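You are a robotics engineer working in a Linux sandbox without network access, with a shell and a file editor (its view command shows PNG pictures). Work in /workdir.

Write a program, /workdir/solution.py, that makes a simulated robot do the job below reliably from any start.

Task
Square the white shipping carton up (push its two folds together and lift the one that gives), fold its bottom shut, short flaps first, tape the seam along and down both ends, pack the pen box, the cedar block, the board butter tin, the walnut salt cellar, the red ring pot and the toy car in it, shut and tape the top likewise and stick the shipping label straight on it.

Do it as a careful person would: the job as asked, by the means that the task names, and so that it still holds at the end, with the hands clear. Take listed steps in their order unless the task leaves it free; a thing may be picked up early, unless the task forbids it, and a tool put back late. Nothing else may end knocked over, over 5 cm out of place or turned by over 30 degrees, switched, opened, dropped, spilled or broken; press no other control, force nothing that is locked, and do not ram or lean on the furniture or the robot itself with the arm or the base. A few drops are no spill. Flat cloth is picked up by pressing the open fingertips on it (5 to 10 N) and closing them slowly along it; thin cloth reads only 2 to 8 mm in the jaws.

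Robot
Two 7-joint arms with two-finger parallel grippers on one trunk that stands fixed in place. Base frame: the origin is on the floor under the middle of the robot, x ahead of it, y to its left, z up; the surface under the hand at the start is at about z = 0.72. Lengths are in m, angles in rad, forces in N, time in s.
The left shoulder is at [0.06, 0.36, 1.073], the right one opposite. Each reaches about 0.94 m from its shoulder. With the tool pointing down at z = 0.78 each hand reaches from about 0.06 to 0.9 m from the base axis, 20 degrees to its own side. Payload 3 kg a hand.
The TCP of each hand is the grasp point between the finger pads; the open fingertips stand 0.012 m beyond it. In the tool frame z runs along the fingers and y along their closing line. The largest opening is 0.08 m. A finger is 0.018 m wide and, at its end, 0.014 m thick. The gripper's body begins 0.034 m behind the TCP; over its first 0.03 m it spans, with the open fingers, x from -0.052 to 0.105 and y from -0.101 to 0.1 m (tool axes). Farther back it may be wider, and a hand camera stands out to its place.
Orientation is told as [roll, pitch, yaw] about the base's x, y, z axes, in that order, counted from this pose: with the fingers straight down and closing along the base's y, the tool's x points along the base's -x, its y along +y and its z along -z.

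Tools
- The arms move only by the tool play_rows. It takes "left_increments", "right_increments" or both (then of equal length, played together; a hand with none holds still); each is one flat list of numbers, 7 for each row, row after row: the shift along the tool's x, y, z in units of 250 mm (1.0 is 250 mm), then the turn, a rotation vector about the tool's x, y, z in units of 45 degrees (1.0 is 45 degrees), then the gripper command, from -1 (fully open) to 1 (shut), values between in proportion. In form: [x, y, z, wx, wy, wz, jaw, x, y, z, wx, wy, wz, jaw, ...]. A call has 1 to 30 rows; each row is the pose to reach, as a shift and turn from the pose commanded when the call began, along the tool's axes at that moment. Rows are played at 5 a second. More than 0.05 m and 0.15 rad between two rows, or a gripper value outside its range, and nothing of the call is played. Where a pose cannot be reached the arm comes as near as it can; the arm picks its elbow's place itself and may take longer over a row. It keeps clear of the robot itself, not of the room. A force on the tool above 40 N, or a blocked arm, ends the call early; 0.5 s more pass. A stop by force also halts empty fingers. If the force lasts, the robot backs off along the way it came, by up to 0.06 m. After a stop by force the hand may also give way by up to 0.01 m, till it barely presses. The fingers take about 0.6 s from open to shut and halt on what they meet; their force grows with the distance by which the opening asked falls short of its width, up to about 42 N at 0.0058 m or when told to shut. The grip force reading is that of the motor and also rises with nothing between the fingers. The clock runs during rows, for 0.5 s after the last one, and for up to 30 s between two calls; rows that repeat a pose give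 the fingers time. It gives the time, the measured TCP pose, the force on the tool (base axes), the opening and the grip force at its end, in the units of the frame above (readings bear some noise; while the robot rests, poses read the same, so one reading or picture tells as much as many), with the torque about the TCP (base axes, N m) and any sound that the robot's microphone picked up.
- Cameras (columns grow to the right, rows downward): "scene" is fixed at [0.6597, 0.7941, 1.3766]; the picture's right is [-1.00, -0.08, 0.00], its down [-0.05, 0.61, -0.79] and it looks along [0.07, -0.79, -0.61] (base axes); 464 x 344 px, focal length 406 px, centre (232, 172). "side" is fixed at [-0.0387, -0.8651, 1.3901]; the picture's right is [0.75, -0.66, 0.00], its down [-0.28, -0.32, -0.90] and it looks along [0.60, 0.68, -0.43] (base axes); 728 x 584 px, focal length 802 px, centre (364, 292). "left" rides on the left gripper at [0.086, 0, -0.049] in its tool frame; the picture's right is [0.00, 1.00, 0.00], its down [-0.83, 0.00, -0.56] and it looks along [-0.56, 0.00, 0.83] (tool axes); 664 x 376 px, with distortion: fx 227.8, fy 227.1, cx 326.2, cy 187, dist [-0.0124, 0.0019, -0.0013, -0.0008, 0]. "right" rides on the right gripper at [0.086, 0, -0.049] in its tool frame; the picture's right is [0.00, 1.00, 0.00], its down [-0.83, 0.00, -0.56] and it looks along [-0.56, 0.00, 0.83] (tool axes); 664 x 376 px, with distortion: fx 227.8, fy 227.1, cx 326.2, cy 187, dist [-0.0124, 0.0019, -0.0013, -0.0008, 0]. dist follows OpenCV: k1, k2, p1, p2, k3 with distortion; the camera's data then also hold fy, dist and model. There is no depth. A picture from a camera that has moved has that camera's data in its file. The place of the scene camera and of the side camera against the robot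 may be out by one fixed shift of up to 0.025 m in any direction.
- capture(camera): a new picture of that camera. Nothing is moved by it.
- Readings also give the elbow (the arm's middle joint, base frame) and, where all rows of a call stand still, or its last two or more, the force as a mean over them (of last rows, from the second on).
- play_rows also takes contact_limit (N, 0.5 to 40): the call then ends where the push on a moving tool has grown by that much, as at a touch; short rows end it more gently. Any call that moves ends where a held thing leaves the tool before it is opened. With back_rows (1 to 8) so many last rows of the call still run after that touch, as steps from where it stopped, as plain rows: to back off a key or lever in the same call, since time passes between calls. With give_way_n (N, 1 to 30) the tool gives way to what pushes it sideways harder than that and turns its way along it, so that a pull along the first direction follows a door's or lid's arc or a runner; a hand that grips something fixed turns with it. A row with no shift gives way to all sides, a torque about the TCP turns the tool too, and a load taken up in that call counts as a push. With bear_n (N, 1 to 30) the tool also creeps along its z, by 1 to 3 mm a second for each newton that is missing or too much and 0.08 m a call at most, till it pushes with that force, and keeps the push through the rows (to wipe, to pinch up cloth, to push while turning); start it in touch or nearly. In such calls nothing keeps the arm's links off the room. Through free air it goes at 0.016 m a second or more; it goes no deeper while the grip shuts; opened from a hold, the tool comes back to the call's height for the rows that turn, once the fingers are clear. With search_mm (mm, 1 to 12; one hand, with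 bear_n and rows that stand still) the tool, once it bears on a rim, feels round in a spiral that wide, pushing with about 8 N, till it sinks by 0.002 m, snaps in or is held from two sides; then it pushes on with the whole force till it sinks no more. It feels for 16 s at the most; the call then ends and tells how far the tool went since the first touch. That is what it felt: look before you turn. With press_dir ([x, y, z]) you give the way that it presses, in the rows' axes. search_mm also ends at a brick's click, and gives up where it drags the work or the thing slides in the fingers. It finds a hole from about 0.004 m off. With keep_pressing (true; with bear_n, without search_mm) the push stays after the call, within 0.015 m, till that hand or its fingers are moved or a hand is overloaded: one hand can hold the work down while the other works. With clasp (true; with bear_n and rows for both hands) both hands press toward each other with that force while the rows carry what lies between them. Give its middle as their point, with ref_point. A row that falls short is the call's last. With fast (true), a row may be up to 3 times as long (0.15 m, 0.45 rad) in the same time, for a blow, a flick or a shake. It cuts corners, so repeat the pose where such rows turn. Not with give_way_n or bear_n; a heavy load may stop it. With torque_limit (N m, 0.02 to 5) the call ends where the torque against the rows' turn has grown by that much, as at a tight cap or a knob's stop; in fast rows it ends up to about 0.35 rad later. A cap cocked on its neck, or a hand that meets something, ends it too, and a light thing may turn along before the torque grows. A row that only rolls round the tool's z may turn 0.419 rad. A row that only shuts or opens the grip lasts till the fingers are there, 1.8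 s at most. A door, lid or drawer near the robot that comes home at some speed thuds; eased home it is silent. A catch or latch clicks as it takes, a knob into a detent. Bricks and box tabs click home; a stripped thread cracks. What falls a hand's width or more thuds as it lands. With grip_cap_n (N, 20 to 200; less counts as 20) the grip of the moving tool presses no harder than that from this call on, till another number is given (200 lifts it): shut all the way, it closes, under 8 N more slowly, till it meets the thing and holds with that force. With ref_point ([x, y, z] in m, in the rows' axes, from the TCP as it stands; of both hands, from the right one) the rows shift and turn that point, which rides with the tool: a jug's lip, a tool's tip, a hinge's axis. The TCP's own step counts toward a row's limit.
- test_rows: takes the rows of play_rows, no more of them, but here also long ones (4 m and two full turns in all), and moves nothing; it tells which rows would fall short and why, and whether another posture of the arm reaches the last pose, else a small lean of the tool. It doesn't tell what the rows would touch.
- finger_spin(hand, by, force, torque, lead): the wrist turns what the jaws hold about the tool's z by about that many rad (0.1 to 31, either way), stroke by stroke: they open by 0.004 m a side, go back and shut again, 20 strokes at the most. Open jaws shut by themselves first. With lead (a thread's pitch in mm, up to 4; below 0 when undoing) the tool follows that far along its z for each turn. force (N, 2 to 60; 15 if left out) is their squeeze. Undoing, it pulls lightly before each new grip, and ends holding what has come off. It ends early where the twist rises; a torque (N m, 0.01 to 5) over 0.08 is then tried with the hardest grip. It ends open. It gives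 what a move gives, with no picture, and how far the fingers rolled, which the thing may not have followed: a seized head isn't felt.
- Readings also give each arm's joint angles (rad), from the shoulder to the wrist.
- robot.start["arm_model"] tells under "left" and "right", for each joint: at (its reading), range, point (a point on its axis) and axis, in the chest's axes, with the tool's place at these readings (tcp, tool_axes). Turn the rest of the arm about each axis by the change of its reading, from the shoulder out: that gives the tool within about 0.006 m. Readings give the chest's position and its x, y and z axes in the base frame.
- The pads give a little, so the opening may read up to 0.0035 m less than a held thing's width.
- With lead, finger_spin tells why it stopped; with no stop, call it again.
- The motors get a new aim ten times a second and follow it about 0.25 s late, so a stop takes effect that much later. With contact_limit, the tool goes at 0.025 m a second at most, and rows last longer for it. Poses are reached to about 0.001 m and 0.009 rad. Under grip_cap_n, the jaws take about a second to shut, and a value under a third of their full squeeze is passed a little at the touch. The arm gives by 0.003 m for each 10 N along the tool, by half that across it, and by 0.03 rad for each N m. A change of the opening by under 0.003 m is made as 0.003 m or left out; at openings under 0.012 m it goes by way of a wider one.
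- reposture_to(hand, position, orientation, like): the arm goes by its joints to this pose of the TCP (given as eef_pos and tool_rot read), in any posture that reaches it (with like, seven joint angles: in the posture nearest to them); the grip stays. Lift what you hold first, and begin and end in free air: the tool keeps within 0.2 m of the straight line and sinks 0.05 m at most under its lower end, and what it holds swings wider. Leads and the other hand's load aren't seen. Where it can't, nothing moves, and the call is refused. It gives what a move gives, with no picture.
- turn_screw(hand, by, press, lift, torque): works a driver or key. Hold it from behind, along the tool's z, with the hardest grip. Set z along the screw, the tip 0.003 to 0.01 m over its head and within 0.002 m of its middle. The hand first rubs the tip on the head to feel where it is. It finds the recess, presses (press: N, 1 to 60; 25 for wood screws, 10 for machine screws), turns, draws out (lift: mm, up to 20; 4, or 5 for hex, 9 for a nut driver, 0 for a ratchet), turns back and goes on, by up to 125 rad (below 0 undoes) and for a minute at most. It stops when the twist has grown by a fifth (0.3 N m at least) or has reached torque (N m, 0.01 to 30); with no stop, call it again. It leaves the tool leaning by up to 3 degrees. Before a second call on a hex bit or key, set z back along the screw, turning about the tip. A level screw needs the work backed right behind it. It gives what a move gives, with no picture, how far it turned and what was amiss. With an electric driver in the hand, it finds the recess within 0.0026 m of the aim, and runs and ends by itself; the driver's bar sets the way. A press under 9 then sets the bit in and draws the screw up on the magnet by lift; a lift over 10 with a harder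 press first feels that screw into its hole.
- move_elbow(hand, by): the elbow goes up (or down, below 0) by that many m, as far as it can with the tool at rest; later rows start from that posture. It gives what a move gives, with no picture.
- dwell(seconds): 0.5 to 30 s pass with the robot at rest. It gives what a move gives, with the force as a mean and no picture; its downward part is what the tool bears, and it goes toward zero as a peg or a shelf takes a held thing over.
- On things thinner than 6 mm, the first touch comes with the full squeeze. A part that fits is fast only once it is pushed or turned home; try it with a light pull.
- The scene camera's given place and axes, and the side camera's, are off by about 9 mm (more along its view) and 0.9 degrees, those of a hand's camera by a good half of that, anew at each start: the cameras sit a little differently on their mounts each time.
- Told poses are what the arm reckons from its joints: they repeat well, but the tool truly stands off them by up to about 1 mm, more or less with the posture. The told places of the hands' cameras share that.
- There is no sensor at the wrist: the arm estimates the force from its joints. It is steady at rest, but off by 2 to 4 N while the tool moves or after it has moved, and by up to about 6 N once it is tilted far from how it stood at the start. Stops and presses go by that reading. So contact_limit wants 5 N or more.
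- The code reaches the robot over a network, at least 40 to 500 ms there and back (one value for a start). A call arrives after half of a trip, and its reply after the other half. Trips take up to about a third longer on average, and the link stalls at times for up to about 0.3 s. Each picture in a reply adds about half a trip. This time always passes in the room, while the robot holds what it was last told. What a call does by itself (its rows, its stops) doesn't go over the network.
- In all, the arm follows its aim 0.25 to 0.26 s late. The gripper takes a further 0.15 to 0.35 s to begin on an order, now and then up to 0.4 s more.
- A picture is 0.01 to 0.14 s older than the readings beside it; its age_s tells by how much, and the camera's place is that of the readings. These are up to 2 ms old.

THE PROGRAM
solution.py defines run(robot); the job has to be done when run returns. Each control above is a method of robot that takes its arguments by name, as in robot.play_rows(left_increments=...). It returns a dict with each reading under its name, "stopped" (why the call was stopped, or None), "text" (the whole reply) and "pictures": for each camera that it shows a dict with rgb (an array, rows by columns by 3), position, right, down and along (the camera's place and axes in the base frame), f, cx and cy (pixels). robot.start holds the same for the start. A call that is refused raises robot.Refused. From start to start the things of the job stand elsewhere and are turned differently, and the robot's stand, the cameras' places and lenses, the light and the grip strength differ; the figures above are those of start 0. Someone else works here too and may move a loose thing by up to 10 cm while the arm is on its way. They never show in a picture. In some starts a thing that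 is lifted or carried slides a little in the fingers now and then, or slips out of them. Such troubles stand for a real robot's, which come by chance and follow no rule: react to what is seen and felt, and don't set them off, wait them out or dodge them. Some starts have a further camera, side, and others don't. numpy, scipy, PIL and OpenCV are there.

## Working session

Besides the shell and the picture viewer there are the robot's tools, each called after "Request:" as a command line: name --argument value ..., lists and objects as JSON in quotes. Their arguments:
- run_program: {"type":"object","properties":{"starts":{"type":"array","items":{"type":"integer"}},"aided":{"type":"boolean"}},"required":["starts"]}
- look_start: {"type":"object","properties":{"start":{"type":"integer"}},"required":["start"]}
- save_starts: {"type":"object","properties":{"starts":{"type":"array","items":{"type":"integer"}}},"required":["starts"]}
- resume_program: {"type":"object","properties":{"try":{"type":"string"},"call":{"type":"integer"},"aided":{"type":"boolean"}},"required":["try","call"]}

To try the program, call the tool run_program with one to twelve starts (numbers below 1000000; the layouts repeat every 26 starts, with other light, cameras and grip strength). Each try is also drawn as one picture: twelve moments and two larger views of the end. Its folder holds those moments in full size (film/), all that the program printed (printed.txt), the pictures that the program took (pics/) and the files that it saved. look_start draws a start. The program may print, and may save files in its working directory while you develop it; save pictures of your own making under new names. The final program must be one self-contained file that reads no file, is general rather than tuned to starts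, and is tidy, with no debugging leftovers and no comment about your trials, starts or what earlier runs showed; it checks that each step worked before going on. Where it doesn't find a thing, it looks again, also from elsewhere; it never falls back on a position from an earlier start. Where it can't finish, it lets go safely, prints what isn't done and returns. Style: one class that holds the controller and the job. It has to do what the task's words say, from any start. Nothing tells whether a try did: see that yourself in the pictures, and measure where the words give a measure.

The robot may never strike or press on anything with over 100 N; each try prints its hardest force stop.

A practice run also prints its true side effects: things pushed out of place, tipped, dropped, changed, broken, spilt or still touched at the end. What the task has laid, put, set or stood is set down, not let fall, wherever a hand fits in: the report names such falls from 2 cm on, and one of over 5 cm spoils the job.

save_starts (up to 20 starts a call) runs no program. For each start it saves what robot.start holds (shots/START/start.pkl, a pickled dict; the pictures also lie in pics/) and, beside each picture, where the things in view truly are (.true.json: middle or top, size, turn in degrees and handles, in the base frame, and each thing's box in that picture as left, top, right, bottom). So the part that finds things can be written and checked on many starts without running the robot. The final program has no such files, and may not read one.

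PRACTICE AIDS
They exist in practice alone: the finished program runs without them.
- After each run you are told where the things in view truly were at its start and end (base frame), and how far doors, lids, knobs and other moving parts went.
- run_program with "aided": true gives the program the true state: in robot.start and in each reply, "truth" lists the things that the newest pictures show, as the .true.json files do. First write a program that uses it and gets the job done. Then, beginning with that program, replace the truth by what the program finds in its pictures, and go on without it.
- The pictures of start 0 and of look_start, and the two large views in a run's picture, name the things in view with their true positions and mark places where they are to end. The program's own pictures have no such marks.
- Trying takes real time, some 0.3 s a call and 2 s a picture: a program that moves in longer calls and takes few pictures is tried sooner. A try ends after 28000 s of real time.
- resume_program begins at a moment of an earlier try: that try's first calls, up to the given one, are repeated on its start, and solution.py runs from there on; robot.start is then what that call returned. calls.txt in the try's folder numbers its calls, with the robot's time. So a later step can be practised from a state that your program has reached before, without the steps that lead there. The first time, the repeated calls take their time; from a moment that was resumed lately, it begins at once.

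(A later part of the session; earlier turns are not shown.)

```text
truly, parts that move: white shipping carton back bottom flap turns from 90 (shut) to 0 (open) degrees: 0 at the start, -0.5 to 90.3 on the way, 90 at the end; white shipping carton back wall turns from 90 (shut) to 0 (open) degrees: 178 at the start, 45.1 to 178 on the way, 90.3 at the end; white shipping carton right bottom flap turns from 90 (shut) to 0 (open) degrees: -0 at the start, -0 to 124.5 on the way, 89.7 at the end; white shipping carton front bottom flap turns from 90 (shut) to 0 (open) degrees: 0 at the start, -1.7 to 90.3 on the way, 90 at the end; white shipping carton left bottom flap turns from 90 (shut) to 0 (open) degrees: 0 at the start, -0.2 to 123.3 on the way, 89.7 at the end; white shipping carton right wall turns from 90 (shut) to 0 (open) degrees: 2 at the start, 2 to 134.9 on the way, 89.7 at the end; white shipping carton left wall turns from 90 (shut) to 0 (open) degrees: 2 at the start, 2 to 91.4 on the way, 89.7 at the end; white shipping carton right top flap turns from 90 (shut) to 0 (open) degrees: -0 at the start, -0 to 122.8 on the way, 89.9 at the end
While trying to pack the cedar block: test drop
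-- 12 pack the cedar block: 2 tries, call 385
While trying to pack the board butter tin: test drop
While trying to pack the board butter tin: the board butter tin cannot be found
While trying to pack the board butter tin: the board butter tin cannot be found
While trying to pack the board butter tin: the board butter tin cannot be found
While trying to pack the board butter tin: the board butter tin cannot be found
-- 13 pack the board butter tin: 5 tries, call 528
While trying to pack the walnut salt cellar: the fingers do not get round the walnut salt cellar
-- 14 pack the walnut salt cellar: 2 tries, call 607
HEARD 634 pack the red ring pot thud
While trying to pack the red ring pot: test drop
-- 15 pack the red ring pot: 2 tries, call 721
HEARD 748 pack the toy car thud
While trying to pack the toy car: test drop
-- 16 pack the toy car: 2 tries, call 836
Not done: pack the board butter tin.
== end call=1016 t=1759 real=2390

start 139: the program ran to its end; ended at 1640 s after 910 calls; force stops 0; side effects: none; picture: runs/096_start139/film.png
truly, at the start (base frame, m): white shipping carton middle [0.74, -0.035, 0.722], turned -90.0 degrees; pen box middle [0.887, 0.225, 0.747], turned -89.0 degrees; white shipping carton inside top [0.695, -0.035, 0.808], turned -90.0 degrees; cedar block middle [0.72, 0.181, 0.746], turned -93.0 degrees; board butter tin middle [0.805, 0.273, 0.748], turned -90.0 degrees; walnut salt cellar middle [0.805, 0.179, 0.753], turned -90.0 degrees; red ring pot middle [0.72, 0.275, 0.752], turned -90.0 degrees; toy car middle [0.645, 0.225, 0.752], turned -86.0 degrees; shipping label middle [0.924, -0.32, 0.795], turned -90.0 degrees; white shipping carton back bottom flap middle [0.646, -0.205, 0.732], turned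 to 0.0 degrees (shut 90.0, open 0.0); white shipping carton right bottom flap middle [0.65, -0.24, 0.725], turned to -0.0 degrees (shut 90.0, open 0.0); white shipping carton front bottom flap middle [0.646, -0.035, 0.722], turned to 0.0 degrees (shut 90.0, open 0.0); white shipping carton left bottom flap middle [0.65, 0.0, 0.729], turned to 0.0 degrees (shut 90.0, open 0.0); white shipping carton back wall middle [0.74, -0.205, 0.732], turned to 178.0 degrees (shut 90.0, open 0.0); white shipping carton left wall middle [0.74, 0.0, 0.729], turned to 2.0 degrees (shut 90.0, open 0.0); order board middle [0.765, 0.225, 0.727], turned -90.0 degrees
truly, at the end (base frame, m): white shipping carton middle [0.676, -0.086, 0.772], turned -175.0 degrees; pen box middle [0.586, -0.014, 0.739], turned -71.0 degrees; white shipping carton inside top [0.668, 0.0, 0.728], turned -175.0 degrees; cedar block middle [0.762, 0.049, 0.738], turned 96.0 degrees; board butter tin middle [0.715, 0.035, 0.74], turned -80.0 degrees; walnut salt cellar middle [0.741, -0.021, 0.746], turned 68.0 degrees; red ring pot middle [0.669, -0.034, 0.744], turned 92.0 degrees; toy car middle [0.638, 0.026, 0.743], turned 95.0 degrees; shipping label middle [0.658, 0.041, 0.825], turned -84.0 degrees; white shipping carton back top flap middle [0.663, 0.044, 0.823], turned to 90.2 degrees (shut 90.0, open 0.0); white shipping carton back wall middle [0.659, 0.087, 0.772], turned to 90.2 degrees (shut 90.0, open 0.0); white shipping carton right top flap middle [0.589, -0.007, 0.819], turned to 89.9 degrees (shut 90.0, open 0.0); white shipping carton right wall middle [0.546, -0.011, 0.772], turned to 89.8 degrees (shut 90.0, open 0.0); order board middle [0.765, 0.225, 0.727], turned -90.0 degrees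; red tape gun middle [0.78, -0.45, 0.749], turned 0.0 degrees; white shipping carton left top flap middle [0.746, 0.007, 0.819], turned to 89.9 degrees (shut 90.0, open 0.0)
truly, parts that move: white shipping carton back bottom flap turns from 90 (shut) to 0 (open) degrees: 0 at the start, -0.3 to 90.3 on the way, 90 at the end; white shipping carton right bottom flap turns from 90 (shut) to 0 (open) degrees: -0 at the start, -0 to 124.3 on the way, 89.7 at the end; white shipping carton front bottom flap turns from 90 (shut) to 0 (open) degrees: 0 at the start, -0.8 to 90.3 on the way, 90 at the end; white shipping carton left bottom flap turns from 90 (shut) to 0 (open) degrees: 0 at the start, -0.2 to 123.1 on the way, 89.7 at the end; white shipping carton back wall turns from 90 (shut) to 0 (open) degrees: 178 at the start, 45 to 178 on the way, 90.2 at the end; white shipping carton left wall turns from 90 (shut) to 0 (open) degrees: 2 at the start, 2 to 90.4 on the way, 89.8 at the end; white shipping carton left top flap turns from 90 (shut) to 0 (open) degrees: 0 at the start, -1.3 to 122.9 on the way, 89.9 at the end; white shipping carton right wall turns from 90 (shut) to 0 (open) degrees: 2 at the start, 2 to 135 on the way, 89.8 at the end
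HEARD 231 pack the pen box thud
While trying to pack the pen box: test drop
While trying to pack the pen box: something is in the way of the pen box
-- 11 pack the pen box: 3 tries, call 385
While trying to pack the cedar block: test drop
-- 12 pack the cedar block: 2 tries, call 469
HEARD 516 pack the walnut salt cellar thud
While trying to pack the walnut salt cellar: test drop
-- 14 pack the walnut salt cellar: 2 tries, call 597
HEARD 612 pack the red ring pot thud
While trying to pack the red ring pot: test drop
-- 15 pack the red ring pot: 2 tries, call 654
While trying to pack the toy car: test drop
-- 16 pack the toy car: 2 tries, call 732
The job is done.
== end call=910 t=1640 real=2382

start 142: the program ran to its end; ended at 1481 s after 685 calls; force stops 0; side effects: none; picture: runs/096_start142/film.png
truly, at the start (base frame, m): white shipping carton middle [0.74, -0.035, 0.722], turned -90.0 degrees; pen box middle [0.887, 0.225, 0.747], turned -89.0 degrees; white shipping carton inside top [0.695, -0.035, 0.808], turned -90.0 degrees; cedar block middle [0.72, 0.181, 0.746], turned -93.0 degrees; board butter tin middle [0.805, 0.273, 0.748], turned -90.0 degrees; walnut salt cellar middle [0.805, 0.179, 0.753], turned -90.0 degrees; red ring pot middle [0.72, 0.275, 0.752], turned -90.0 degrees; toy car middle [0.645, 0.225, 0.752], turned -86.0 degrees; shipping label middle [0.924, -0.32, 0.795], turned -90.0 degrees; white shipping carton back bottom flap middle [0.646, -0.205, 0.732], turned to 0.0 degrees (shut 90.0, open 0.0); white shipping carton right bottom flap middle [0.65, -0.24, 0.725], turned to -0.0 degrees (shut 90.0, open 0.0); white shipping carton back wall middle [0.74, -0.205, 0.732], turned to 178.0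 degrees (shut 90.0, open 0.0); order board middle [0.765, 0.225, 0.727], turned -90.0 degrees; white shipping carton front bottom flap middle [0.646, -0.035, 0.722], turned to 0.0 degrees (shut 90.0, open 0.0); white shipping carton left bottom flap middle [0.65, 0.0, 0.729], turned to 0.0 degrees (shut 90.0, open 0.0); white shipping carton back top flap middle [0.834, -0.205, 0.732], turned to 0.0 degrees (shut 90.0, open 0.0)
truly, at the end (base frame, m): white shipping carton middle [0.677, -0.087, 0.772], turned -176.0 degrees; pen box middle [0.58, -0.013, 0.739], turned -78.0 degrees; white shipping carton inside top [0.67, 0.0, 0.728], turned -176.0 degrees; cedar block middle [0.766, 0.039, 0.738], turned -85.0 degrees; board butter tin middle [0.719, 0.032, 0.74], turned -40.0 degrees; walnut salt cellar middle [0.757, -0.025, 0.746], turned -82.0 degrees; red ring pot middle [0.682, -0.03, 0.741], turned -143.0 degrees; toy car middle [0.644, 0.021, 0.743], turned -84.0 degrees; shipping label middle [0.66, 0.041, 0.825], turned -85.0 degrees; white shipping carton back top flap middle [0.666, 0.043, 0.823], turned to 90.1 degrees (shut 90.0, open 0.0); white shipping carton back wall middle [0.663, 0.086, 0.772], turned to 90.2 degrees (shut 90.0, open 0.0); white shipping carton right top flap middle [0.591, -0.006, 0.819], turned to 89.9 degrees (shut 90.0, open 0.0); white shipping carton right wall middle [0.548, -0.009, 0.772], turned to 89.8 degrees (shut 90.0, open 0.0); order board middle [0.765, 0.225, 0.727], turned -90.0 degrees; red tape gun middle [0.78, -0.449, 0.749], turned 0.0 degrees; white shipping carton front top flap middle [0.673, -0.044, 0.823], turned to 90.2 degrees (shut 90.0, open 0.0)
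truly, parts that move: white shipping carton back bottom flap turns from 90 (shut) to 0 (open) degrees: 0 at the start, -0.7 to 90.3 on the way, 90 at the end; white shipping carton right bottom flap turns from 90 (shut) to 0 (open) degrees: -0 at the start, -0 to 123.7 on the way, 89.7 at the end; white shipping carton back wall turns from 90 (shut) to 0 (open) degrees: 178 at the start, 45.2 to 178 on the way, 90.2 at the end; white shipping carton front bottom flap turns from 90 (shut) to 0 (open) degrees: 0 at the start, -1 to 90.3 on the way, 90 at the end; white shipping carton left bottom flap turns from 90 (shut) to 0 (open) degrees: 0 at the start, -0.1 to 123.2 on the way, 89.7 at the end; white shipping carton back top flap turns from 90 (shut) to 0 (open) degrees: 0 at the start, 0 to 90.3 on the way, 90.1 at the end; white shipping carton left wall turns from 90 (shut) to 0 (open) degrees: 2 at the start, 2 to 90.9 on the way, 89.8 at the end; white shipping carton left top flap turns from 90 (shut) to 0 (open) degrees: 0 at the start, -1.6 to 123.4 on the way, 89.9 at the end
HEARD 263 pack the cedar block thud
While trying to pack the cedar block: test drop
-- 12 pack the cedar block: 2 tries, call 310
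While trying to pack the board butter tin: test drop
-- 13 pack the board butter tin: 2 tries, call 394
HEARD 441 pack the red ring pot thud
While trying to pack the red ring pot: test drop
-- 15 pack the red ring pot: 2 tries, call 482
The job is done.
== end call=685 t=1481 real=2067

start 150: the program ran to its end; ended at 1544 s after 832 calls; force stops 0; side effects: none; picture: runs/096_start150/film.png
truly, at the start (base frame, m): white shipping carton middle [0.74, -0.035, 0.722], turned -90.0 degrees; pen box middle [0.887, 0.225, 0.747], turned -89.0 degrees; white shipping carton inside top [0.695, -0.035, 0.808], turned -90.0 degrees; cedar block middle [0.72, 0.181, 0.746], turned -93.0 degrees; board butter tin middle [0.805, 0.273, 0.748], turned -90.0 degrees; walnut salt cellar middle [0.805, 0.179, 0.753], turned -90.0 degrees; red ring pot middle [0.72, 0.275, 0.752], turned -90.0 degrees; toy car middle [0.645, 0.225, 0.752], turned -86.0 degrees; shipping label middle [0.924, -0.32, 0.795], turned -90.0 degrees; white shipping carton back bottom flap middle [0.646, -0.205, 0.732], turned to 0.0 degrees (shut 90.0, open 0.0); white shipping carton front bottom flap middle [0.646, -0.035, 0.722], turned to 0.0 degrees (shut 90.0, open 0.0); order board middle [0.765, 0.225, 0.727], turned -90.0 degrees; white shipping carton left bottom flap middle [0.65, 0.0, 0.729], turned to 0.0 degrees (shut 90.0, open 0.0); white shipping carton back wall middle [0.74, -0.205, 0.732], turned to 178.0 degrees (shut 90.0, open 0.0); white shipping carton left wall middle [0.74, 0.0, 0.729], turned to 2.0 degrees (shut 90.0, open 0.0); white shipping carton back top flap middle [0.834, -0.205, 0.732], turned to 0.0 degrees (shut 90.0, open 0.0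)
truly, at the end (base frame, m): white shipping carton middle [0.677, -0.086, 0.772], turned -175.0 degrees; pen box middle [0.593, -0.014, 0.739], turned -66.0 degrees; white shipping carton inside top [0.669, 0.0, 0.728], turned -175.0 degrees; cedar block middle [0.765, 0.043, 0.738], turned -85.0 degrees; board butter tin middle [0.706, 0.033, 0.74], turned -78.0 degrees; walnut salt cellar middle [0.69, -0.033, 0.751], turned 106.0 degrees; red ring pot middle [0.714, 0.294, 0.752], turned -96.0 degrees; toy car middle [0.642, 0.023, 0.743], turned -81.0 degrees; shipping label middle [0.661, 0.041, 0.825], turned -85.0 degrees; white shipping carton back top flap middle [0.666, 0.044, 0.823], turned to 90.2 degrees (shut 90.0, open 0.0); white shipping carton back wall middle [0.662, 0.087, 0.772], turned to 90.1 degrees (shut 90.0, open 0.0); white shipping carton right top flap middle [0.591, -0.006, 0.819], turned to 89.9 degrees (shut 90.0, open 0.0); white shipping carton right wall middle [0.548, -0.01, 0.772], turned to 89.9 degrees (shut 90.0, open 0.0); order board middle [0.765, 0.225, 0.727], turned -90.0 degrees; red tape gun middle [0.781, -0.45, 0.749], turned 0.0 degrees; white shipping carton front top flap middle [0.673, -0.043, 0.823], turned to 90.2 degrees (shut 90.0, open 0.0)
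truly, parts that move: white shipping carton back bottom flap turns from 90 (shut) to 0 (open) degrees: 0 at the start, -0.3 to 90.3 on the way, 90 at the end; white shipping carton front bottom flap turns from 90 (shut) to 0 (open) degrees: 0 at the start, -1.8 to 90.3 on the way, 90 at the end; white shipping carton left bottom flap turns from 90 (shut) to 0 (open) degrees: 0 at the start, -0.1 to 122.5 on the way, 89.7 at the end; white shipping carton back wall turns from 90 (shut) to 0 (open) degrees: 178 at the start, 45.1 to 178 on the way, 90.1 at the end; white shipping carton left wall turns from 90 (shut) to 0 (open) degrees: 2 at the start, 2 to 90.9 on the way, 89.9 at the end; white shipping carton back top flap turns from 90 (shut) to 0 (open) degrees: 0 at the start, -1.5 to 90.3 on the way, 90.2 at the end; white shipping carton left top flap turns from 90 (shut) to 0 (open) degrees: 0 at the start, -1.1 to 122.5 on the way, 89.9 at the end; white shipping carton right bottom flap turns from 90 (shut) to 0 (open) degrees: -0 at the start, -0 to 124.8 on the way, 89.7 at the end
HEARD 328 pack the walnut salt cellar thud
While trying to pack the walnut salt cellar: test drop
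-- 14 pack the walnut salt cellar: 2 tries, call 406
While trying to pack the red ring pot: something is in the way of the red ring pot
While trying to pack the red ring pot: something is in the way of the red ring pot
While trying to pack the red ring pot: something is in the way of the red ring pot
While trying to pack the red ring pot: something is in the way of the red ring pot
While trying to pack the red ring pot: something is in the way of the red ring pot
-- 15 pack the red ring pot: 5 tries, call 595
While trying to pack the toy car: test drop
-- 16 pack the toy car: 2 tries, call 651
Not done: pack the red ring pot.
== end call=832 t=1544 real=2188
```

```bash
cd /workdir && cp keep/solution_091.py solution.py
for s in 130 131 132 133 134 135 136 137 138 139 142 150; do grep -h "^DROP" runs/096_start$s/log.txt | sed "s/^/$s /; s/DROP pack the //"; done; grep -n -E "DROP|STOP|While|^== 1[2-7]|spot (cedar|red)" runs/096_start132/log.txt | cut -c1-200 | sed -n 1,48p
```

```text
130 pen box 4 21 8 [0.786 0.182 0.828]
130 board butter tin 3 21 14 [0.746 0.208 0.828]
130 walnut salt cellar 4 22 17 [0.753 0.13  0.828]
130 red ring pot 4 21 20 [0.708 0.165 0.828]
131 pen box 7 21 -18 [0.712 0.134 0.828]
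131 cedar block 8 17 15 [0.705 0.135 0.952]
131 walnut salt cellar 12 25 13 [0.702 0.08  0.852]
131 red ring pot 8 21 -17 [0.702 0.08  0.852]
131 toy car 7 18 0 [0.712 0.133 0.902]
132 pen box 3 22 17 [0.82  0.208 0.828]
132 cedar block 6 16 21 [0.711 0.133 0.928]
132 walnut salt cellar 6 19 -17 [0.701 0.081 0.852]
132 red ring pot 8 21 -17 [0.702 0.081 0.852]
133 pen box 5 21 21 [0.753 0.164 0.828]
133 red ring pot 8 21 -8 [0.694 0.084 0.852]
133 toy car 5 17 -17 [0.712 0.133 0.878]
134 pen box 7 21 14 [0.714 0.133 0.828]
135 pen box 5 21 23 [0.76  0.166 0.828]
135 board butter tin 14 23 7 [0.705 0.131 0.952]
135 red ring pot 15 22 -22 [0.683 0.022 0.952]
136 pen box 13 20 -10 [0.701 0.081 0.952]
136 cedar block 5 16 19 [0.702 0.135 0.902]
136 red ring pot 5 21 9 [0.701 0.137 0.828]
137 pen box 3 22 18 [0.821 0.207 0.828]
137 cedar block 4 16 19 [0.713 0.133 0.878]
137 board butter tin 5 23 9 [0.706 0.245 0.828]
137 toy car 6 18 -1 [0.712 0.132 0.878]
138 cedar block 3 17 -14 [0.699 0.134 0.828]
138 board butter tin 5 23 7 [0.708 0.244 0.828]
138 red ring pot 11 22 10 [0.704 0.079 0.902]
138 toy car 7 18 -22 [0.712 0.132 0.902]
139 pen box 10 21 -14 [0.713 0.132 0.902]
139 cedar block 3 16 16 [0.704 0.131 0.852]
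139 walnut salt cellar 10 19 23 [0.704 0.075 0.952]
139 red ring pot 9 21 20 [0.705 0.077 0.878]
139 toy car 3 18 16 [0.698 0.151 0.828]
142 cedar block 4 16 -8 [0.701 0.136 0.878]
142 board butter tin 7 20 -19 [0.701 0.136 0.852]
142 red ring pot 10 21 21 [0.702 0.081 0.902]
150 walnut salt cellar 10 19 -1 [0.697 0.081 0.952]
150 toy car 4 18 -11 [0.713 0.133 0.828]
31:   STOP 39 stopped in row 9 (right hand): the force on the tool changed by as much as was asked; the commanded pose now lies on the row's line, as far along as t 
211:   spot cedar block 0.87 [0.7198 0.1818 0.735 ] -93.2 tip0 ([0.72, 0.181, 0.746], -93.0, 0)
214:   spot red ring pot 0.94 [0.7198 0.2762 0.735 ] -90.0 tip0 ([0.72, 0.275, 0.752], -90.0, 0)
227:DROP pack the pen box 3 22 17 [0.82  0.208 0.828]
228:While trying to pack the pen box: test drop
246:   spot cedar block 0.86 [0.7197 0.1818 0.735 ] -93.2 tip0 ([0.72, 0.181, 0.746], -93.0, 0)
249:   spot red ring pot 0.93 [0.7197 0.2762 0.735 ] -90.0 tip0 ([0.72, 0.275, 0.752], -90.0, 0)
280:== 12 pack the cedar block call=278 t=553 real=777
284:   spot cedar block 0.86 [0.7197 0.1818 0.735 ] -93.2 tip0 ([0.72, 0.181, 0.746], -93.0, 0)
287:   spot red ring pot 0.94 [0.7198 0.2762 0.735 ] -90.0 tip0 ([0.72, 0.275, 0.752], -90.0, 0)
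291:   spot cedar block 0.86 [0.7197 0.1833 0.735 ] -92.5 tip0 ([0.72, 0.181, 0.746], -93.0, 0)
300:DROP pack the cedar block 6 16 21 [0.711 0.133 0.928]
301:While trying to pack the cedar block: test drop
318:   spot cedar block 0.39 [ 0.7549 -0.002   0.72  ] -49.0 tip90 ([0.747, 0.012, 0.755], 75.0, 90)
321:   spot red ring pot 0.94 [0.7197 0.2755 0.735 ] -90.0 tip0 ([0.72, 0.275, 0.752], -90.0, 0)
325:   spot cedar block 0.22 [0.7115 0.2807 0.735 ] -21.5 tip0 ([0.747, 0.012, 0.755], 75.0, 90)
328:   spot cedar block 0.54 [ 0.7604 -0.0427  0.72  ] 77.5 tip0 ([0.747, 0.012, 0.755], 75.0, 90)
331:   spot cedar block 0.02 [0.7773 0.1434 0.735 ] 60.5 tip0 ([0.747, 0.012, 0.755], 75.0, 90)
334:   spot cedar block 0.0 [ 0.8173 -0.0258  0.72  ] -101.0 tip0 ([0.747, 0.012, 0.755], 75.0, 90)
350:== 13 pack the board butter tin call=338 t=658 real=881
356:   spot red ring pot 0.94 [0.7198 0.2755 0.735 ] -90.0 tip0 ([0.72, 0.275, 0.752], -90.0, 0)
386:== 14 pack the walnut salt cellar call=370 t=721 real=952
391:   spot red ring pot 0.95 [0.7197 0.2762 0.735 ] -90.0 tip0 ([0.72, 0.275, 0.752], -90.0, 0)
405:DROP pack the walnut salt cellar 6 19 -17 [0.701 0.081 0.852]
406:While trying to pack the walnut salt cellar: test drop
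424:   spot red ring pot 0.94 [0.7198 0.2755 0.735 ] -90.0 tip0 ([0.72, 0.275, 0.752], -90.0, 0)
452:   spot red ring pot 0.94 [0.7197 0.2755 0.735 ] -90.0 tip0 ([0.72, 0.275, 0.752], -90.0, 0)
497:== 15 pack the red ring pot call=472 t=906 real=1190
513:   spot red ring pot 0.94 [0.7198 0.2755 0.735 ] -90.0 tip0 ([0.72, 0.275, 0.752], -90.0, 0)
517:   spot red ring pot 0.84 [0.719  0.2747 0.735 ] -90.0 tip0 ([0.72, 0.275, 0.752], -90.0, 0)
526:DROP pack the red ring pot 8 21 -17 [0.702 0.081 0.852]
527:While trying to pack the red ring pot: test drop
544:   spot red ring pot 0.91 [0.7062 0.0873 0.72  ] -90.0 tip0 ([0.706, 0.087, 0.737], -114.0, 0)
559:   spot red ring pot 0.91 [0.7055 0.0873 0.72  ] -90.0 tip0 ([0.706, 0.087, 0.737], -114.0, 0)
563:   spot red ring pot 0.96 [0.7062 0.0866 0.72  ] -45.0 tip0 ([0.706, 0.087, 0.737], -114.0, 0)
581:   STOP 552 stopped in row 4 (left hand): the force on the tool changed by as much as was asked; the commanded pose now lies on the row's line, as far along as th 
583:   STOP 553 stopped in row 2 (left hand): the force on the tool changed by as much as was asked; the commanded pose now lies on the row's line, as far along as th 
585:While trying to pack the red ring pot: something is in the way of the red ring pot
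588:   STOP 556 stopped in row 19 (left hand): the force on the tool passed its limit at 90 N (the readings are from after the stop); the commanded pose is now the me 
589:While trying to pack the red ring pot: stopped in row 19 (left hand): the force on the tool passed its limit at 90 N (the readings are from after the stop); the commanded pose is now the measured 
592:   STOP 558 stopped in row 9 (left hand): the force on the tool passed its limit at 42 N (the readings are from after the stop); the commanded pose is now the mea 
593:While trying to pack the red ring pot: stopped in row 9 (left hand): the force on the tool passed its limit at 42 N (the readings are from after the stop); the commanded pose is now the measured o
596:   STOP 560 stopped in row 9 (left hand): the force on the tool passed its limit at 59 N (the readings are from after the stop); the commanded pose is now the mea 
597:While trying to pack the red ring pot: stopped in row 9 (left hand): the force on the tool passed its limit at 59 N (the readings are from after the stop); the commanded pose is now the measured o
600:   STOP 562 stopped in row 9 (left hand): the force on the tool passed its limit at 40 N (the readings are from after the stop); the commanded pose is now the mea 
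601:While trying to pack the red ring pot: stopped in row 9 (left hand): the force on the tool passed its limit at 40 N (the readings are from after the stop); the commanded pose is now the measured o
603:== 16 pack the toy car call=562 t=1079 real=1413
606:   STOP 564 stopped in row 9 (left hand): the force on the tool passed its limit at 54 N (the readings are from after the stop); the commanded pose is now the mea 
```

```bash
cd /workdir && sed -n '560,594p' runs/096_start132/log.txt | cut -c1-190; echo; sed -n '335,349p;425,496p' runs/096_start132/log.txt | grep -E "true|spot walnut|STOP|While" | cut -c1-260; ls runs/096_start132/pics/*.png | xargs -n1 basename | tail -32 | tr '\n' ' '; ls runs/096_start132/film
```

```text
   spot toy car 1.0 [0.6448 0.2253 0.735 ] -86.0 tip0 ([0.645, 0.225, 0.752], -86.0, 0)
[533 1016s] home_in:773 | l [0.706,0.088,0.803] e[0.4,0.3,1.0] F[-1,0,-1] g0.0799 
[534 1018s] look:393 | l [0.705,0.088,0.803] e[-0.2,0.2,0.6] F[-1,1,-1] g0.0799 
   spot red ring pot 0.96 [0.7062 0.0866 0.72  ] -45.0 tip0 ([0.706, 0.087, 0.737], -114.0, 0)
[536 1019s] pick:1336 | l [0.703,0.089,0.777] e[-0.2,-0.1,-0.1] F[-1,0,-2] g0.0799 
[537 1022s] pick:1337 | l [0.703,0.09,0.777] e[-0.0,0.2,0.1] F[-1,0,-2] g0.0569 
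[538 1024s] pick:1338 | l [0.704,0.09,0.742] e[0.3,0.4,0.0] F[-2,0,0] g0.0569 
[539 1026s] pick:1343 | l [0.703,0.09,0.742] e[-0.0,0.2,0.1] F[0,0,-1] g0.0407 
[540 1027s] pick:1343 | l [0.703,0.09,0.742] e[-0.0,0.2,0.1] F[0,0,-1] g0.0407 
[541 1028s] pick:1347 | l [0.704,0.09,0.762] e[0.1,0.2,0.4] F[-1,0,-2] g0.0407 
[542 1030s] pick:1348 | l [0.704,0.09,0.802] e[0.2,0.1,0.0] F[0,0,-1] g0.0407 
[543 1033s] fetch:1403 | l [0.703,0.289,0.95] e[-0.3,-0.5,0.4] F[-1,0,-1] g0.0407 
[544 1035s] drag_box:890 | r [0.632,-0.271,0.966] e[0.2,0.5,-0.3] F[0,0,0] g0.0526 
[545 1038s] drag_box:891 | r [0.632,-0.271,0.892] e[0.6,0.0,0.3] F[0,1,1] g0.0403 
[546 1042s] drag_box:892 | r [0.632,-0.271,0.892] e[0.0,0.5,0.6] F[0,1,1] g0.0032 
[547 1043s] drag_box:892 | r [0.632,-0.271,0.892] e[-0.1,0.5,0.6] F[-1,1,2] g0.0032 
[548 1046s] drag_box:893 | r [0.653,-0.163,0.892] e[-0.1,0.3,0.7] F[0,0,-1] g0.0032 
[549 1047s] drag_box:895 | r [0.653,-0.163,0.892] e[-0.1,0.2,0.7] F[0,1,-1] g0.0403 
[550 1050s] park:328 | r [0.519,-0.401,1.06] e[-0.7,-0.7,-0.4] F[1,0,0] g0.0799 
[551 1054s] set_down:1367 | l [0.664,-0.105,0.933] e[-0.3,-0.3,0.3] F[-2,0,0] g0.0407 
[552 1061s] lower:1359 | l [0.667,-0.105,0.799] e[0.0,0.0,0.0] F[-1,0,-1] g0.0407 
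   STOP 552 stopped in row 4 (left hand): the force on the tool changed by as much as was asked; the commanded pose now lies on the row's line, as far along as th 
[553 1062s] lower:1359 | l [0.664,-0.105,0.798] e[0.0,0.0,0.0] F[0,1,0] g0.0410 
   STOP 553 stopped in row 2 (left hand): the force on the tool changed by as much as was asked; the commanded pose now lies on the row's line, as far along as th 
[554 1063s] set_down:1372 | l [0.664,-0.105,0.798] e[0.3,0.2,0.0] F[-1,1,-1] g0.0407 
While trying to pack the red ring pot: something is in the way of the red ring pot
[555 1064s] put_down:344 | l [0.664,-0.105,0.798] e[0.2,0.0,0.1] F[-1,1,-1] g0.0407 
[556 1069s] put_down:347 | l [0.704,0.089,0.873] e[0.0,0.0,0.0] F[-1,2,0] g0.0407 
   STOP 556 stopped in row 19 (left hand): the force on the tool passed its limit at 90 N (the readings are from after the stop); the commanded pose is now the me 
While trying to pack the red ring pot: stopped in row 19 (left hand): the force on the tool passed its limit at 90 N (the readings are from after the stop); the commanded pose is now the mea
[557 1070s] put_down:344 | l [0.704,0.088,0.873] e[-0.1,-0.5,0.2] F[-1,1,0] g0.0407 
[558 1072s] put_down:347 | l [0.703,0.089,0.874] e[0.0,0.0,0.0] F[-2,1,1] g0.0407 
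   STOP 558 stopped in row 9 (left hand): the force on the tool passed its limit at 42 N (the readings are from after the stop); the commanded pose is now the mea 
While trying to pack the red ring pot: stopped in row 9 (left hand): the force on the tool passed its limit at 42 N (the readings are from after the stop); the commanded pose is now the meas
[559 1073s] put_down:344 | l [0.703,0.089,0.874] e[-0.1,-0.2,0.1] F[-1,1,0] g0.0407 

   true [ 0.6705 -0.0785] -11 [0.4, -0.7, 0.9, 0.0] box [-0.072,-0.005,0.027] y-73.0 t90; block [0.058,0.103,0.035] y75.0 t90
   spot walnut salt cellar 0.28 [0.6801 0.0302 0.72  ] -90.0 tip180 ([0.679, 0.034, 0.747], -4.0, 89)
   spot walnut salt cellar 0.43 [0.6788 0.0338 0.72  ] 9.3 tip90 ([0.679, 0.034, 0.747], -4.0, 89)
   spot walnut salt cellar 0.13 [0.8665 0.134  0.735 ] -90.0 tip0 ([0.679, 0.034, 0.747], -4.0, 89)
   spot walnut salt cellar 0.02 [ 0.8698 -0.3138  0.72  ] 1.0 tip90 ([0.679, 0.034, 0.747], -4.0, 89)
   spot walnut salt cellar 0.31 [0.6793 0.034  0.72  ] -90.0 tip180 ([0.679, 0.034, 0.747], -4.0, 89)
   spot walnut salt cellar 0.29 [0.6778 0.0362 0.72  ] -97.0 tip90 ([0.679, 0.034, 0.747], -4.0, 89)
   spot walnut salt cellar 0.57 [0.6787 0.0345 0.72  ] 2.8 tip90 ([0.679, 0.034, 0.747], -4.0, 89)
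   spot walnut salt cellar 0.62 [0.6802 0.0353 0.72  ] 4.5 tip90 ([0.679, 0.034, 0.747], -4.0, 89)
   true [ 0.6895 -0.084 ] -9 [0.1, -0.7, 0.2, -1.5] box [-0.073,-0.005,0.027] y-71.0 t90; block [0.042,0.104,0.035] y-84.0 t90; tin [0.045,0.026,0.02] y-93.0 t0; cellar [0.017,-0.029,0.031] y-109.0 t89
544_left.png 563_left.png 564_right.png 569_left.png 572_left.png 583_left.png 586_left.png 589_left.png 656_left.png 657_right.png 669_left.png 670_right.png 682_left.png 683_right.png 695_left.png 696_right.png 707_left.png 708_right.png 716_left.png 717_right.png 723_right.png 727_right.png 730_right.png 784_left.png 785_right.png 788_right.png 806_left.png 807_right.png 811_right.png 814_right.png 853_left.png 854_right.png 00_0s.png
01_57s.png
02_95s.png
03_165s.png
04_237s.png
05_372s.png
06_517s.png
07_752s.png
08_881s.png
09_1089s.png
10_1276s.png
11_1544s.png
```

View /workdir/runs/096_start132/film.png

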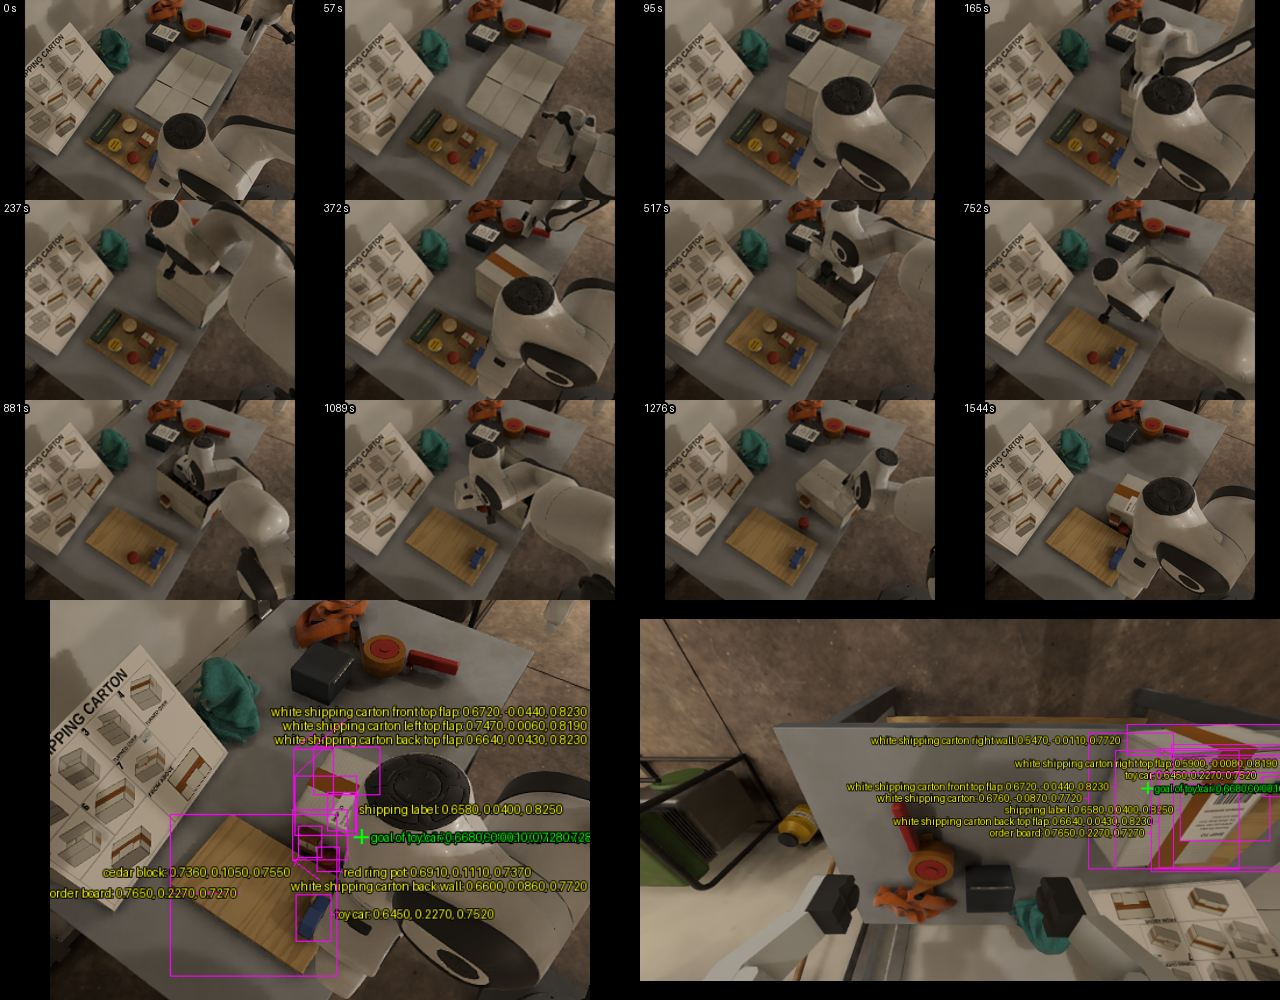

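```bash
cd /workdir && show(){ awk "/^== $2 /,/^== $(($2+1)) /" runs/096_start$1/log.txt; }; echo "--130 pen"; show 130 11 | grep -E "spot pen|pick:|While|STOP|draw_n" | sed -n '11,24p' | cut -c1-150; echo "--130 car"; show 130 16 | grep -B3 -m1 -A1 "STOP" | cut -c1-200; echo "--135 car"; show 135 16 | grep -B3 -m1 -A1 "STOP" | cut -c1-200;  echo "--131 cedar"; show 131 12 | grep -E -B2 "STOP" | cut -c1-200 | head -14;  echo "--131 cellar"; show 131 14 | grep -E "spot walnut" | sed -n 3,9p | cut -c1-150
```

```text
--130 pen
   spot pen box 0.87 [0.8465 0.1646 0.735 ] -92.2 tip0 ([0.822, 0.182, 0.783], -94.0, 11)
   spot pen box 0.71 [0.8238 0.1894 0.735 ] -94.0 tip0 ([0.822, 0.182, 0.783], -94.0, 11)
   spot pen box 0.75 [0.8327 0.1804 0.735 ] -92.5 tip0 ([0.822, 0.182, 0.783], -94.0, 11)
   spot pen box 0.74 [0.8289 0.1834 0.735 ] -93.2 tip0 ([0.822, 0.182, 0.783], -94.0, 11)
[273 497s] pick:1336 | l [0.831,0.209,0.794] e[0.4,-0.4,0.2] F[0,1,1] g0.0801 
[274 500s] pick:1337 | l [0.831,0.209,0.794] e[0.4,-0.5,0.2] F[0,1,1] g0.0558 
[275 502s] pick:1338 | l [0.831,0.209,0.782] e[0.0,0.0,0.0] F[-1,1,2] g0.0558 
   STOP 275 stopped in row 1 (left hand): the force on the tool changed by as much as was asked; the commanded pose now lies on the row's line, as far
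While trying to pack the pen box: the fingers do not get round the pen box
   spot pen box 0.86 [0.8472 0.1638 0.735 ] -92.5 tip0 ([0.823, 0.182, 0.783], -95.0, 11)
   spot pen box 0.71 [0.8254 0.1893 0.735 ] -94.0 tip0 ([0.823, 0.182, 0.783], -95.0, 11)
   spot pen box 0.75 [0.8329 0.1796 0.735 ] -92.5 tip0 ([0.823, 0.182, 0.783], -95.0, 11)
   spot pen box 0.74 [0.8299 0.1834 0.735 ] -93.2 tip0 ([0.823, 0.182, 0.783], -95.0, 11)
[314 552s] pick:1336 | l [0.831,0.208,0.794] e[0.2,-0.8,0.0] F[0,0,2] g0.0786 
--130 car
[763 1199s] look:393 | l [0.641,-0.13,1.0] e[0.3,0.1,0.1] F[0,2,0] g0.0801 
   spot walnut salt cellar 0.02 [ 0.4171 -0.0364  0.72  ] -90.0 tip0 ([1.278, 0.761, 0.018], -166.0, 0)
[765 1204s] home_in:773 | l [0.644,0.223,0.98] e[0.0,0.0,0.0] F[-2,1,2] g0.0801 
   STOP 765 the left hand fell short by 0.166 m and 1 degrees {'left': [-0.871, 1.681, 1.885, 1.869, -1.585, 1.904, -3.648]}
While trying to pack the toy car: the left hand fell short by 0.166 m and 1 degrees
--135 car
[812 1439s] look:393 | l [0.64,-0.129,1.0] e[0.1,0.3,-0.2] F[0,-1,2] g0.0775 
   spot board butter tin 0.0 [ 0.7457 -0.0963  0.72  ] -90.0 tip0 ([0.8, 0.051, 0.747], 25.0, 86)
[814 1444s] home_in:773 | l [0.69,0.212,1.0] e[0.0,0.0,0.0] F[1,-1,1] g0.0775 
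   STOP 814 the left hand fell short by 0.186 m and 9 degrees {'left': [-0.792, 1.438, 1.756, 1.667, -1.419, 1.737, -3.648]}
While trying to pack the toy car: the left hand fell short by 0.186 m and 9 degrees
--131 cedar
   spot cedar block 0.81 [0.704  0.0776 0.72  ] -50.7 tip0 ([0.704, 0.08, 0.731], 130.0, 180)
[405 740s] pick:1336 | l [0.705,0.079,0.792] e[0.0,0.0,0.0] F[-1,0,0] g0.0802 
   STOP 405 the left hand fell short by 0.019 m and 1 degrees {'left': [1.288, 1.721, -1.555, 1.45, 1.723, 1.536, 2.07]}
--
[406 742s] let_go:358 | l [0.704,0.079,0.821] e[-0.3,0.2,-0.8] F[-1,-1,1] g0.0802 | r [0.52,-0.4,1.09] e[0.1,0.0,0.2] F[1,1,0] g0.0798 
[407 744s] reset:333 | l [0.704,0.08,0.992] e[0.0,0.0,0.0] F[0,-1,0] g0.0802 
   STOP 407 the left hand fell short by 0.058 m and 0 degrees {'left': [1.253, 1.51, -1.792, 1.407, 1.55, 1.796, 2.073]}
--
   spot cedar block 0.81 [0.7041 0.0776 0.72  ] -50.7 tip0 ([0.704, 0.08, 0.731], 130.0, 180)
[452 821s] pick:1336 | l [0.704,0.079,0.796] e[0.0,0.0,0.0] F[0,-1,0] g0.0802 
   STOP 452 the left hand fell short by 0.023 m and 1 degrees {'left': [1.279, 1.567, -1.412, 1.45, 1.546, 1.412, 2.073]}
--
[453 824s] let_go:358 | l [0.704,0.078,0.826] e[0.1,-0.2,0.1] F[0,-1,0] g0.0802 | r [0.52,-0.4,1.089] e[-0.4,-0.8,-0.9] F[2,1,0] g0.0802 
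[454 825s] reset:333 | l [0.704,0.079,0.961] e[0.0,0.0,0.0] F[-1,0,1] g0.0802 
--131 cellar
   spot walnut salt cellar 0.24 [0.734  0.0971 0.72  ] -90.0 tip0 ([0.732, 0.103, 0.75], -75.0, 54)
   spot walnut salt cellar 0.18 [0.6702 0.2987 0.735 ] 177.0 tip90 ([0.732, 0.103, 0.75], -75.0, 54)
   spot walnut salt cellar 0.38 [0.7298 0.1005 0.72  ] 102.8 tip90 ([0.732, 0.103, 0.75], -75.0, 54)
   spot walnut salt cellar 0.15 [0.8972 0.1314 0.735 ] -90.0 tip0 ([0.732, 0.103, 0.75], -75.0, 54)
   spot walnut salt cellar 0.02 [ 0.8912 -0.3163  0.72  ] 1.0 tip90 ([0.732, 0.103, 0.75], -75.0, 54)
   spot walnut salt cellar 0.27 [0.7333 0.0992 0.72  ] -90.0 tip0 ([0.732, 0.103, 0.75], -75.0, 54)
   spot walnut salt cellar 0.19 [0.6702 0.2995 0.735 ] 177.8 tip90 ([0.732, 0.103, 0.75], -75.0, 54)
```

```bash
cd /workdir && show(){ awk "/^== $2 /,/^== $(($2+1)) /" runs/096_start$1/log.txt; }; for s in 135 138; do echo "--$s tin"; show $s 13 | grep -E "spot board b" | sed -n 3,7p | cut -c1-150; done; echo "--137 pen"; show 137 11 | grep -E -B2 "STOP" | cut -c1-130 | sed -n 1,10p;  echo "--137 cellar"; show 137 14 | grep -E -B2 "STOP" | cut -c1-130 | tail -9; for s in 137 150; do show $s 15 | grep "true" | tail -1 | cut -c1-330; done; grep -n "def hulls" -A32 src/p2z_fit.py; grep -n "def paint" -A16 src/p2z_fit.py
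```

```text
--135 tin
   spot board butter tin 0.28 [0.7962 0.067  0.72  ] -90.0 tip180 ([0.8, 0.051, 0.747], 25.0, 86)
   spot board butter tin 0.33 [0.7993 0.0632 0.72  ] -90.0 tip180 ([0.8, 0.051, 0.747], 25.0, 86)
   spot board butter tin 0.29 [0.8033 0.0532 0.72  ] -90.0 tip180 ([0.8, 0.051, 0.747], 25.0, 86)
   spot board butter tin 0.26 [ 0.6602 -0.1087  0.72  ] -90.0 tip180 ([0.8, 0.051, 0.747], 25.0, 86)
   spot board butter tin 0.28 [ 0.6624 -0.1057  0.72  ] -90.0 tip180 ([0.8, 0.051, 0.747], 25.0, 86)
--138 tin
   spot board butter tin 0.26 [0.725  0.3985 0.72  ] -90.0 tip180 ([0.732, 0.404, 0.747], -57.0, 86)
   spot board butter tin 0.22 [0.9592 0.15   0.72  ] -90.0 tip180 ([0.732, 0.404, 0.747], -57.0, 86)
   spot board butter tin 0.22 [0.9675 0.1102 0.72  ] -90.0 tip180 ([0.732, 0.404, 0.747], -57.0, 86)
   spot board butter tin 0.26 [ 0.5792 -0.278   0.72  ] -90.0 tip180 ([0.732, 0.404, 0.747], -57.0, 86)
   spot board butter tin 0.17 [ 0.6782 -0.0545  0.72  ] -90.0 tip180 ([0.732, 0.404, 0.747], -57.0, 86)
--137 pen
[299 567s] draw_nearer:1313 | l [0.843,0.174,0.805] e[-0.3,-0.0,-0.5] F[0,0,-1] g0.0799 
[300 569s] draw_nearer:1314 | l [0.845,0.173,0.782] e[0.0,0.0,0.0] F[-1,-2,2] g0.0799 
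   STOP 300 stopped in row 1 (left hand): the force on the tool changed by as much as was asked; the commanded pose now lies on th
--
[321 601s] draw_nearer:1313 | l [0.842,0.175,0.806] e[0.1,0.4,0.4] F[0,-1,0] g0.0799 
[322 604s] draw_nearer:1314 | l [0.843,0.175,0.782] e[0.0,0.0,0.0] F[0,-1,2] g0.0799 
   STOP 322 stopped in row 1 (left hand): the force on the tool changed by as much as was asked; the commanded pose now lies on th
--
[343 636s] draw_nearer:1313 | l [0.84,0.175,0.806] e[-0.6,0.4,-0.3] F[1,-1,-1] g0.0799 
[344 638s] draw_nearer:1314 | l [0.842,0.174,0.782] e[0.0,0.0,0.0] F[1,-2,3] g0.0799 
--137 cellar
--
[579 1052s] let_go:358 | l [0.644,-0.101,0.805] e[-0.3,0.2,-0.0] F[1,0,-1] g0.0099 | r [0.52,-0.4,1.09] e[-0.0,0.1,0.7] F[0,1,0] g
[580 1053s] reset:333 | l [0.642,-0.1,0.98] e[0.0,0.0,0.0] F[1,0,-1] g0.0099 
   STOP 580 the left hand fell short by 0.070 m and 0 degrees {'left': [0.543, 1.159, 0.34, 0.454, -0.178, 1.798, -1.059]}
While trying to pack the walnut salt cellar: the left hand fell short by 0.070 m and 0 degrees
[581 1056s] let_go:358 | l [0.642,-0.1,0.982] e[0.0,0.0,0.0] F[1,0,-2] g0.0201 | r [0.52,-0.4,1.098] e[0.0,0.0,0.0] F[0,2,-1] g0.0
   STOP 581 the left hand fell short by 0.028 m and 0 degrees {'left': [0.548, 1.168, 0.339, 0.429, -0.178, 1.81, -1.061], 'right'
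[582 1057s] reset:333 | l [0.64,-0.098,0.992] e[0.0,0.0,0.0] F[1,-1,-1] g0.0201 
   STOP 582 the left hand fell short by 0.058 m and 0 degrees {'left': [0.539, 1.114, 0.321, 0.501, -0.155, 1.794, -1.059]}
   true [ 0.671  -0.0785] -11 [-0.2, -1.5, 0.5, -0.0] box [-0.073,-0.008,0.027] y-74.0 t90; block [0.093,0.034,0.018] y82.0 t0; tin [0.046,0.031,0.02] y-87.0 t180; cellar [0.025,-0.03,0.024] y-151.0 t6; pot [-0.028,0.06,0.026] y82.0 t81
   true [ 0.671  -0.0795] -11 [0.2, -1.0, -1.4, -1.5] box [-0.073,-0.006,0.019] y-80.0 t0; block [0.096,0.034,0.018] y-97.0 t0; tin [0.048,0.029,0.02] y-99.0 t0; cellar [0.018,-0.019,0.03] y78.0 t89
275:    def hulls(name, tip):
276-        """The colour and the corners of each solid of a thing that lies tipped over by that angle."""
277-        hulls = []
278-        for colour, length, width, u, v, low, high in SOLIDS[name]:
279-            rim = ([(a * length / 2, b * width / 2) for a in (1, -1) for b in (1, -1)] if width
280-                   else [(cos(a) * length / 2, sin(a) * length / 2) for a in range(0, 360, 15)])
281-            hulls.append((colour, np.array([[u + a, v + b, z] for a, b in rim for z in (low, high)])))
282-        top = max(corners[:, 2].max() for _, corners in hulls)
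283-        middle = GOODS[name].width / 2 if tip == 90 and name in GOODS else top / 2
284-        lying = frame(middle * Z, turn(X, tip)) @ frame(-top / 2 * Z)
285-        if tip and name == "tape gun":
286-            lying = GUN_SAG[tip] @ lying
287-        return [(colour, apply(lying, corners)) for colour, corners in hulls]
288-
289-    @staticmethod
290-    def paint(view, hulls, T, level, step, size):
291-        """The colour and mask of each solid of a thing at T, as the camera sees it cast on a level plane; the
292-        highest comes last, and of equal ones the nearest."""
293-        eye, canvas = view.pose[:3, 3], np.zeros((2 * size + 1,) * 2, np.uint8)
294-        solids = sorted(((colour, apply(T, corners) - eye) for colour, corners in hulls),
295-                        key=lambda solid: -np.linalg.norm(solid[1].mean(0) * [1, 1, 10]))
296-        for k, (_, rays) in enumerate(solids):
297-            cast = (eye + rays * (level - eye[2]) / rays[:, 2:] - T[:3, 3])[:, 1::-1] / step + size
298-            cv2.fillConvexPoly(canvas, cv2.convexHull(np.round(cast * 16).astype(np.int32)), k + 1, cv2.LINE_8, 4)
299-        return [(colour, (canvas == k + 1).astype(np.float32)) for k, (colour, _) in enumerate(solids)]
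300-
301-    def match(self, view, name, tip, T, reach, turns, step):
302-        """The shift and turn of a thing from T at which its colours fit the picture best."""
303-        hulls, is_round = self.hulls(name, tip), not any(solid[2] for solid in SOLIDS[name])
304-        level = T[2, 3] + np.mean([corners[:, 2].mean() for _, corners in hulls])
305-        size = int((max(np.hypot(*corners.T[:2]).max() + np.ptp(corners[:, 2]) for _, corners in hulls) + 0.02) / step)
306-        steps = int(reach / step)
307-        grid = np.mgrid[-size - steps:size + steps + 1, -size - steps:size + steps + 1].transpose(1, 2, 0) * step
290:    def paint(view, hulls, T, level, step, size):
291-        """The colour and mask of each solid of a thing at T, as the camera sees it cast on a level plane; the
292-        highest comes last, and of equal ones the nearest."""
293-        eye, canvas = view.pose[:3, 3], np.zeros((2 * size + 1,) * 2, np.uint8)
294-        solids = sorted(((colour, apply(T, corners) - eye) for colour, corners in hulls),
295-                        key=lambda solid: -np.linalg.norm(solid[1].mean(0) * [1, 1, 10]))
296-        for k, (_, rays) in enumerate(solids):
297-            cast = (eye + rays * (level - eye[2]) / rays[:, 2:] - T[:3, 3])[:, 1::-1] / step + size
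298-            cv2.fillConvexPoly(canvas, cv2.convexHull(np.round(cast * 16).astype(np.int32)), k + 1, cv2.LINE_8, 4)
299-        return [(colour, (canvas == k + 1).astype(np.float32)) for k, (colour, _) in enumerate(solids)]
300-
301-    def match(self, view, name, tip, T, reach, turns, step):
302-        """The shift and turn of a thing from T at which its colours fit the picture best."""
303-        hulls, is_round = self.hulls(name, tip), not any(solid[2] for solid in SOLIDS[name])
304-        level = T[2, 3] + np.mean([corners[:, 2].mean() for _, corners in hulls])
305-        size = int((max(np.hypot(*corners.T[:2]).max() + np.ptp(corners[:, 2]) for _, corners in hulls) + 0.02) / step)
306-        steps = int(reach / step)
```

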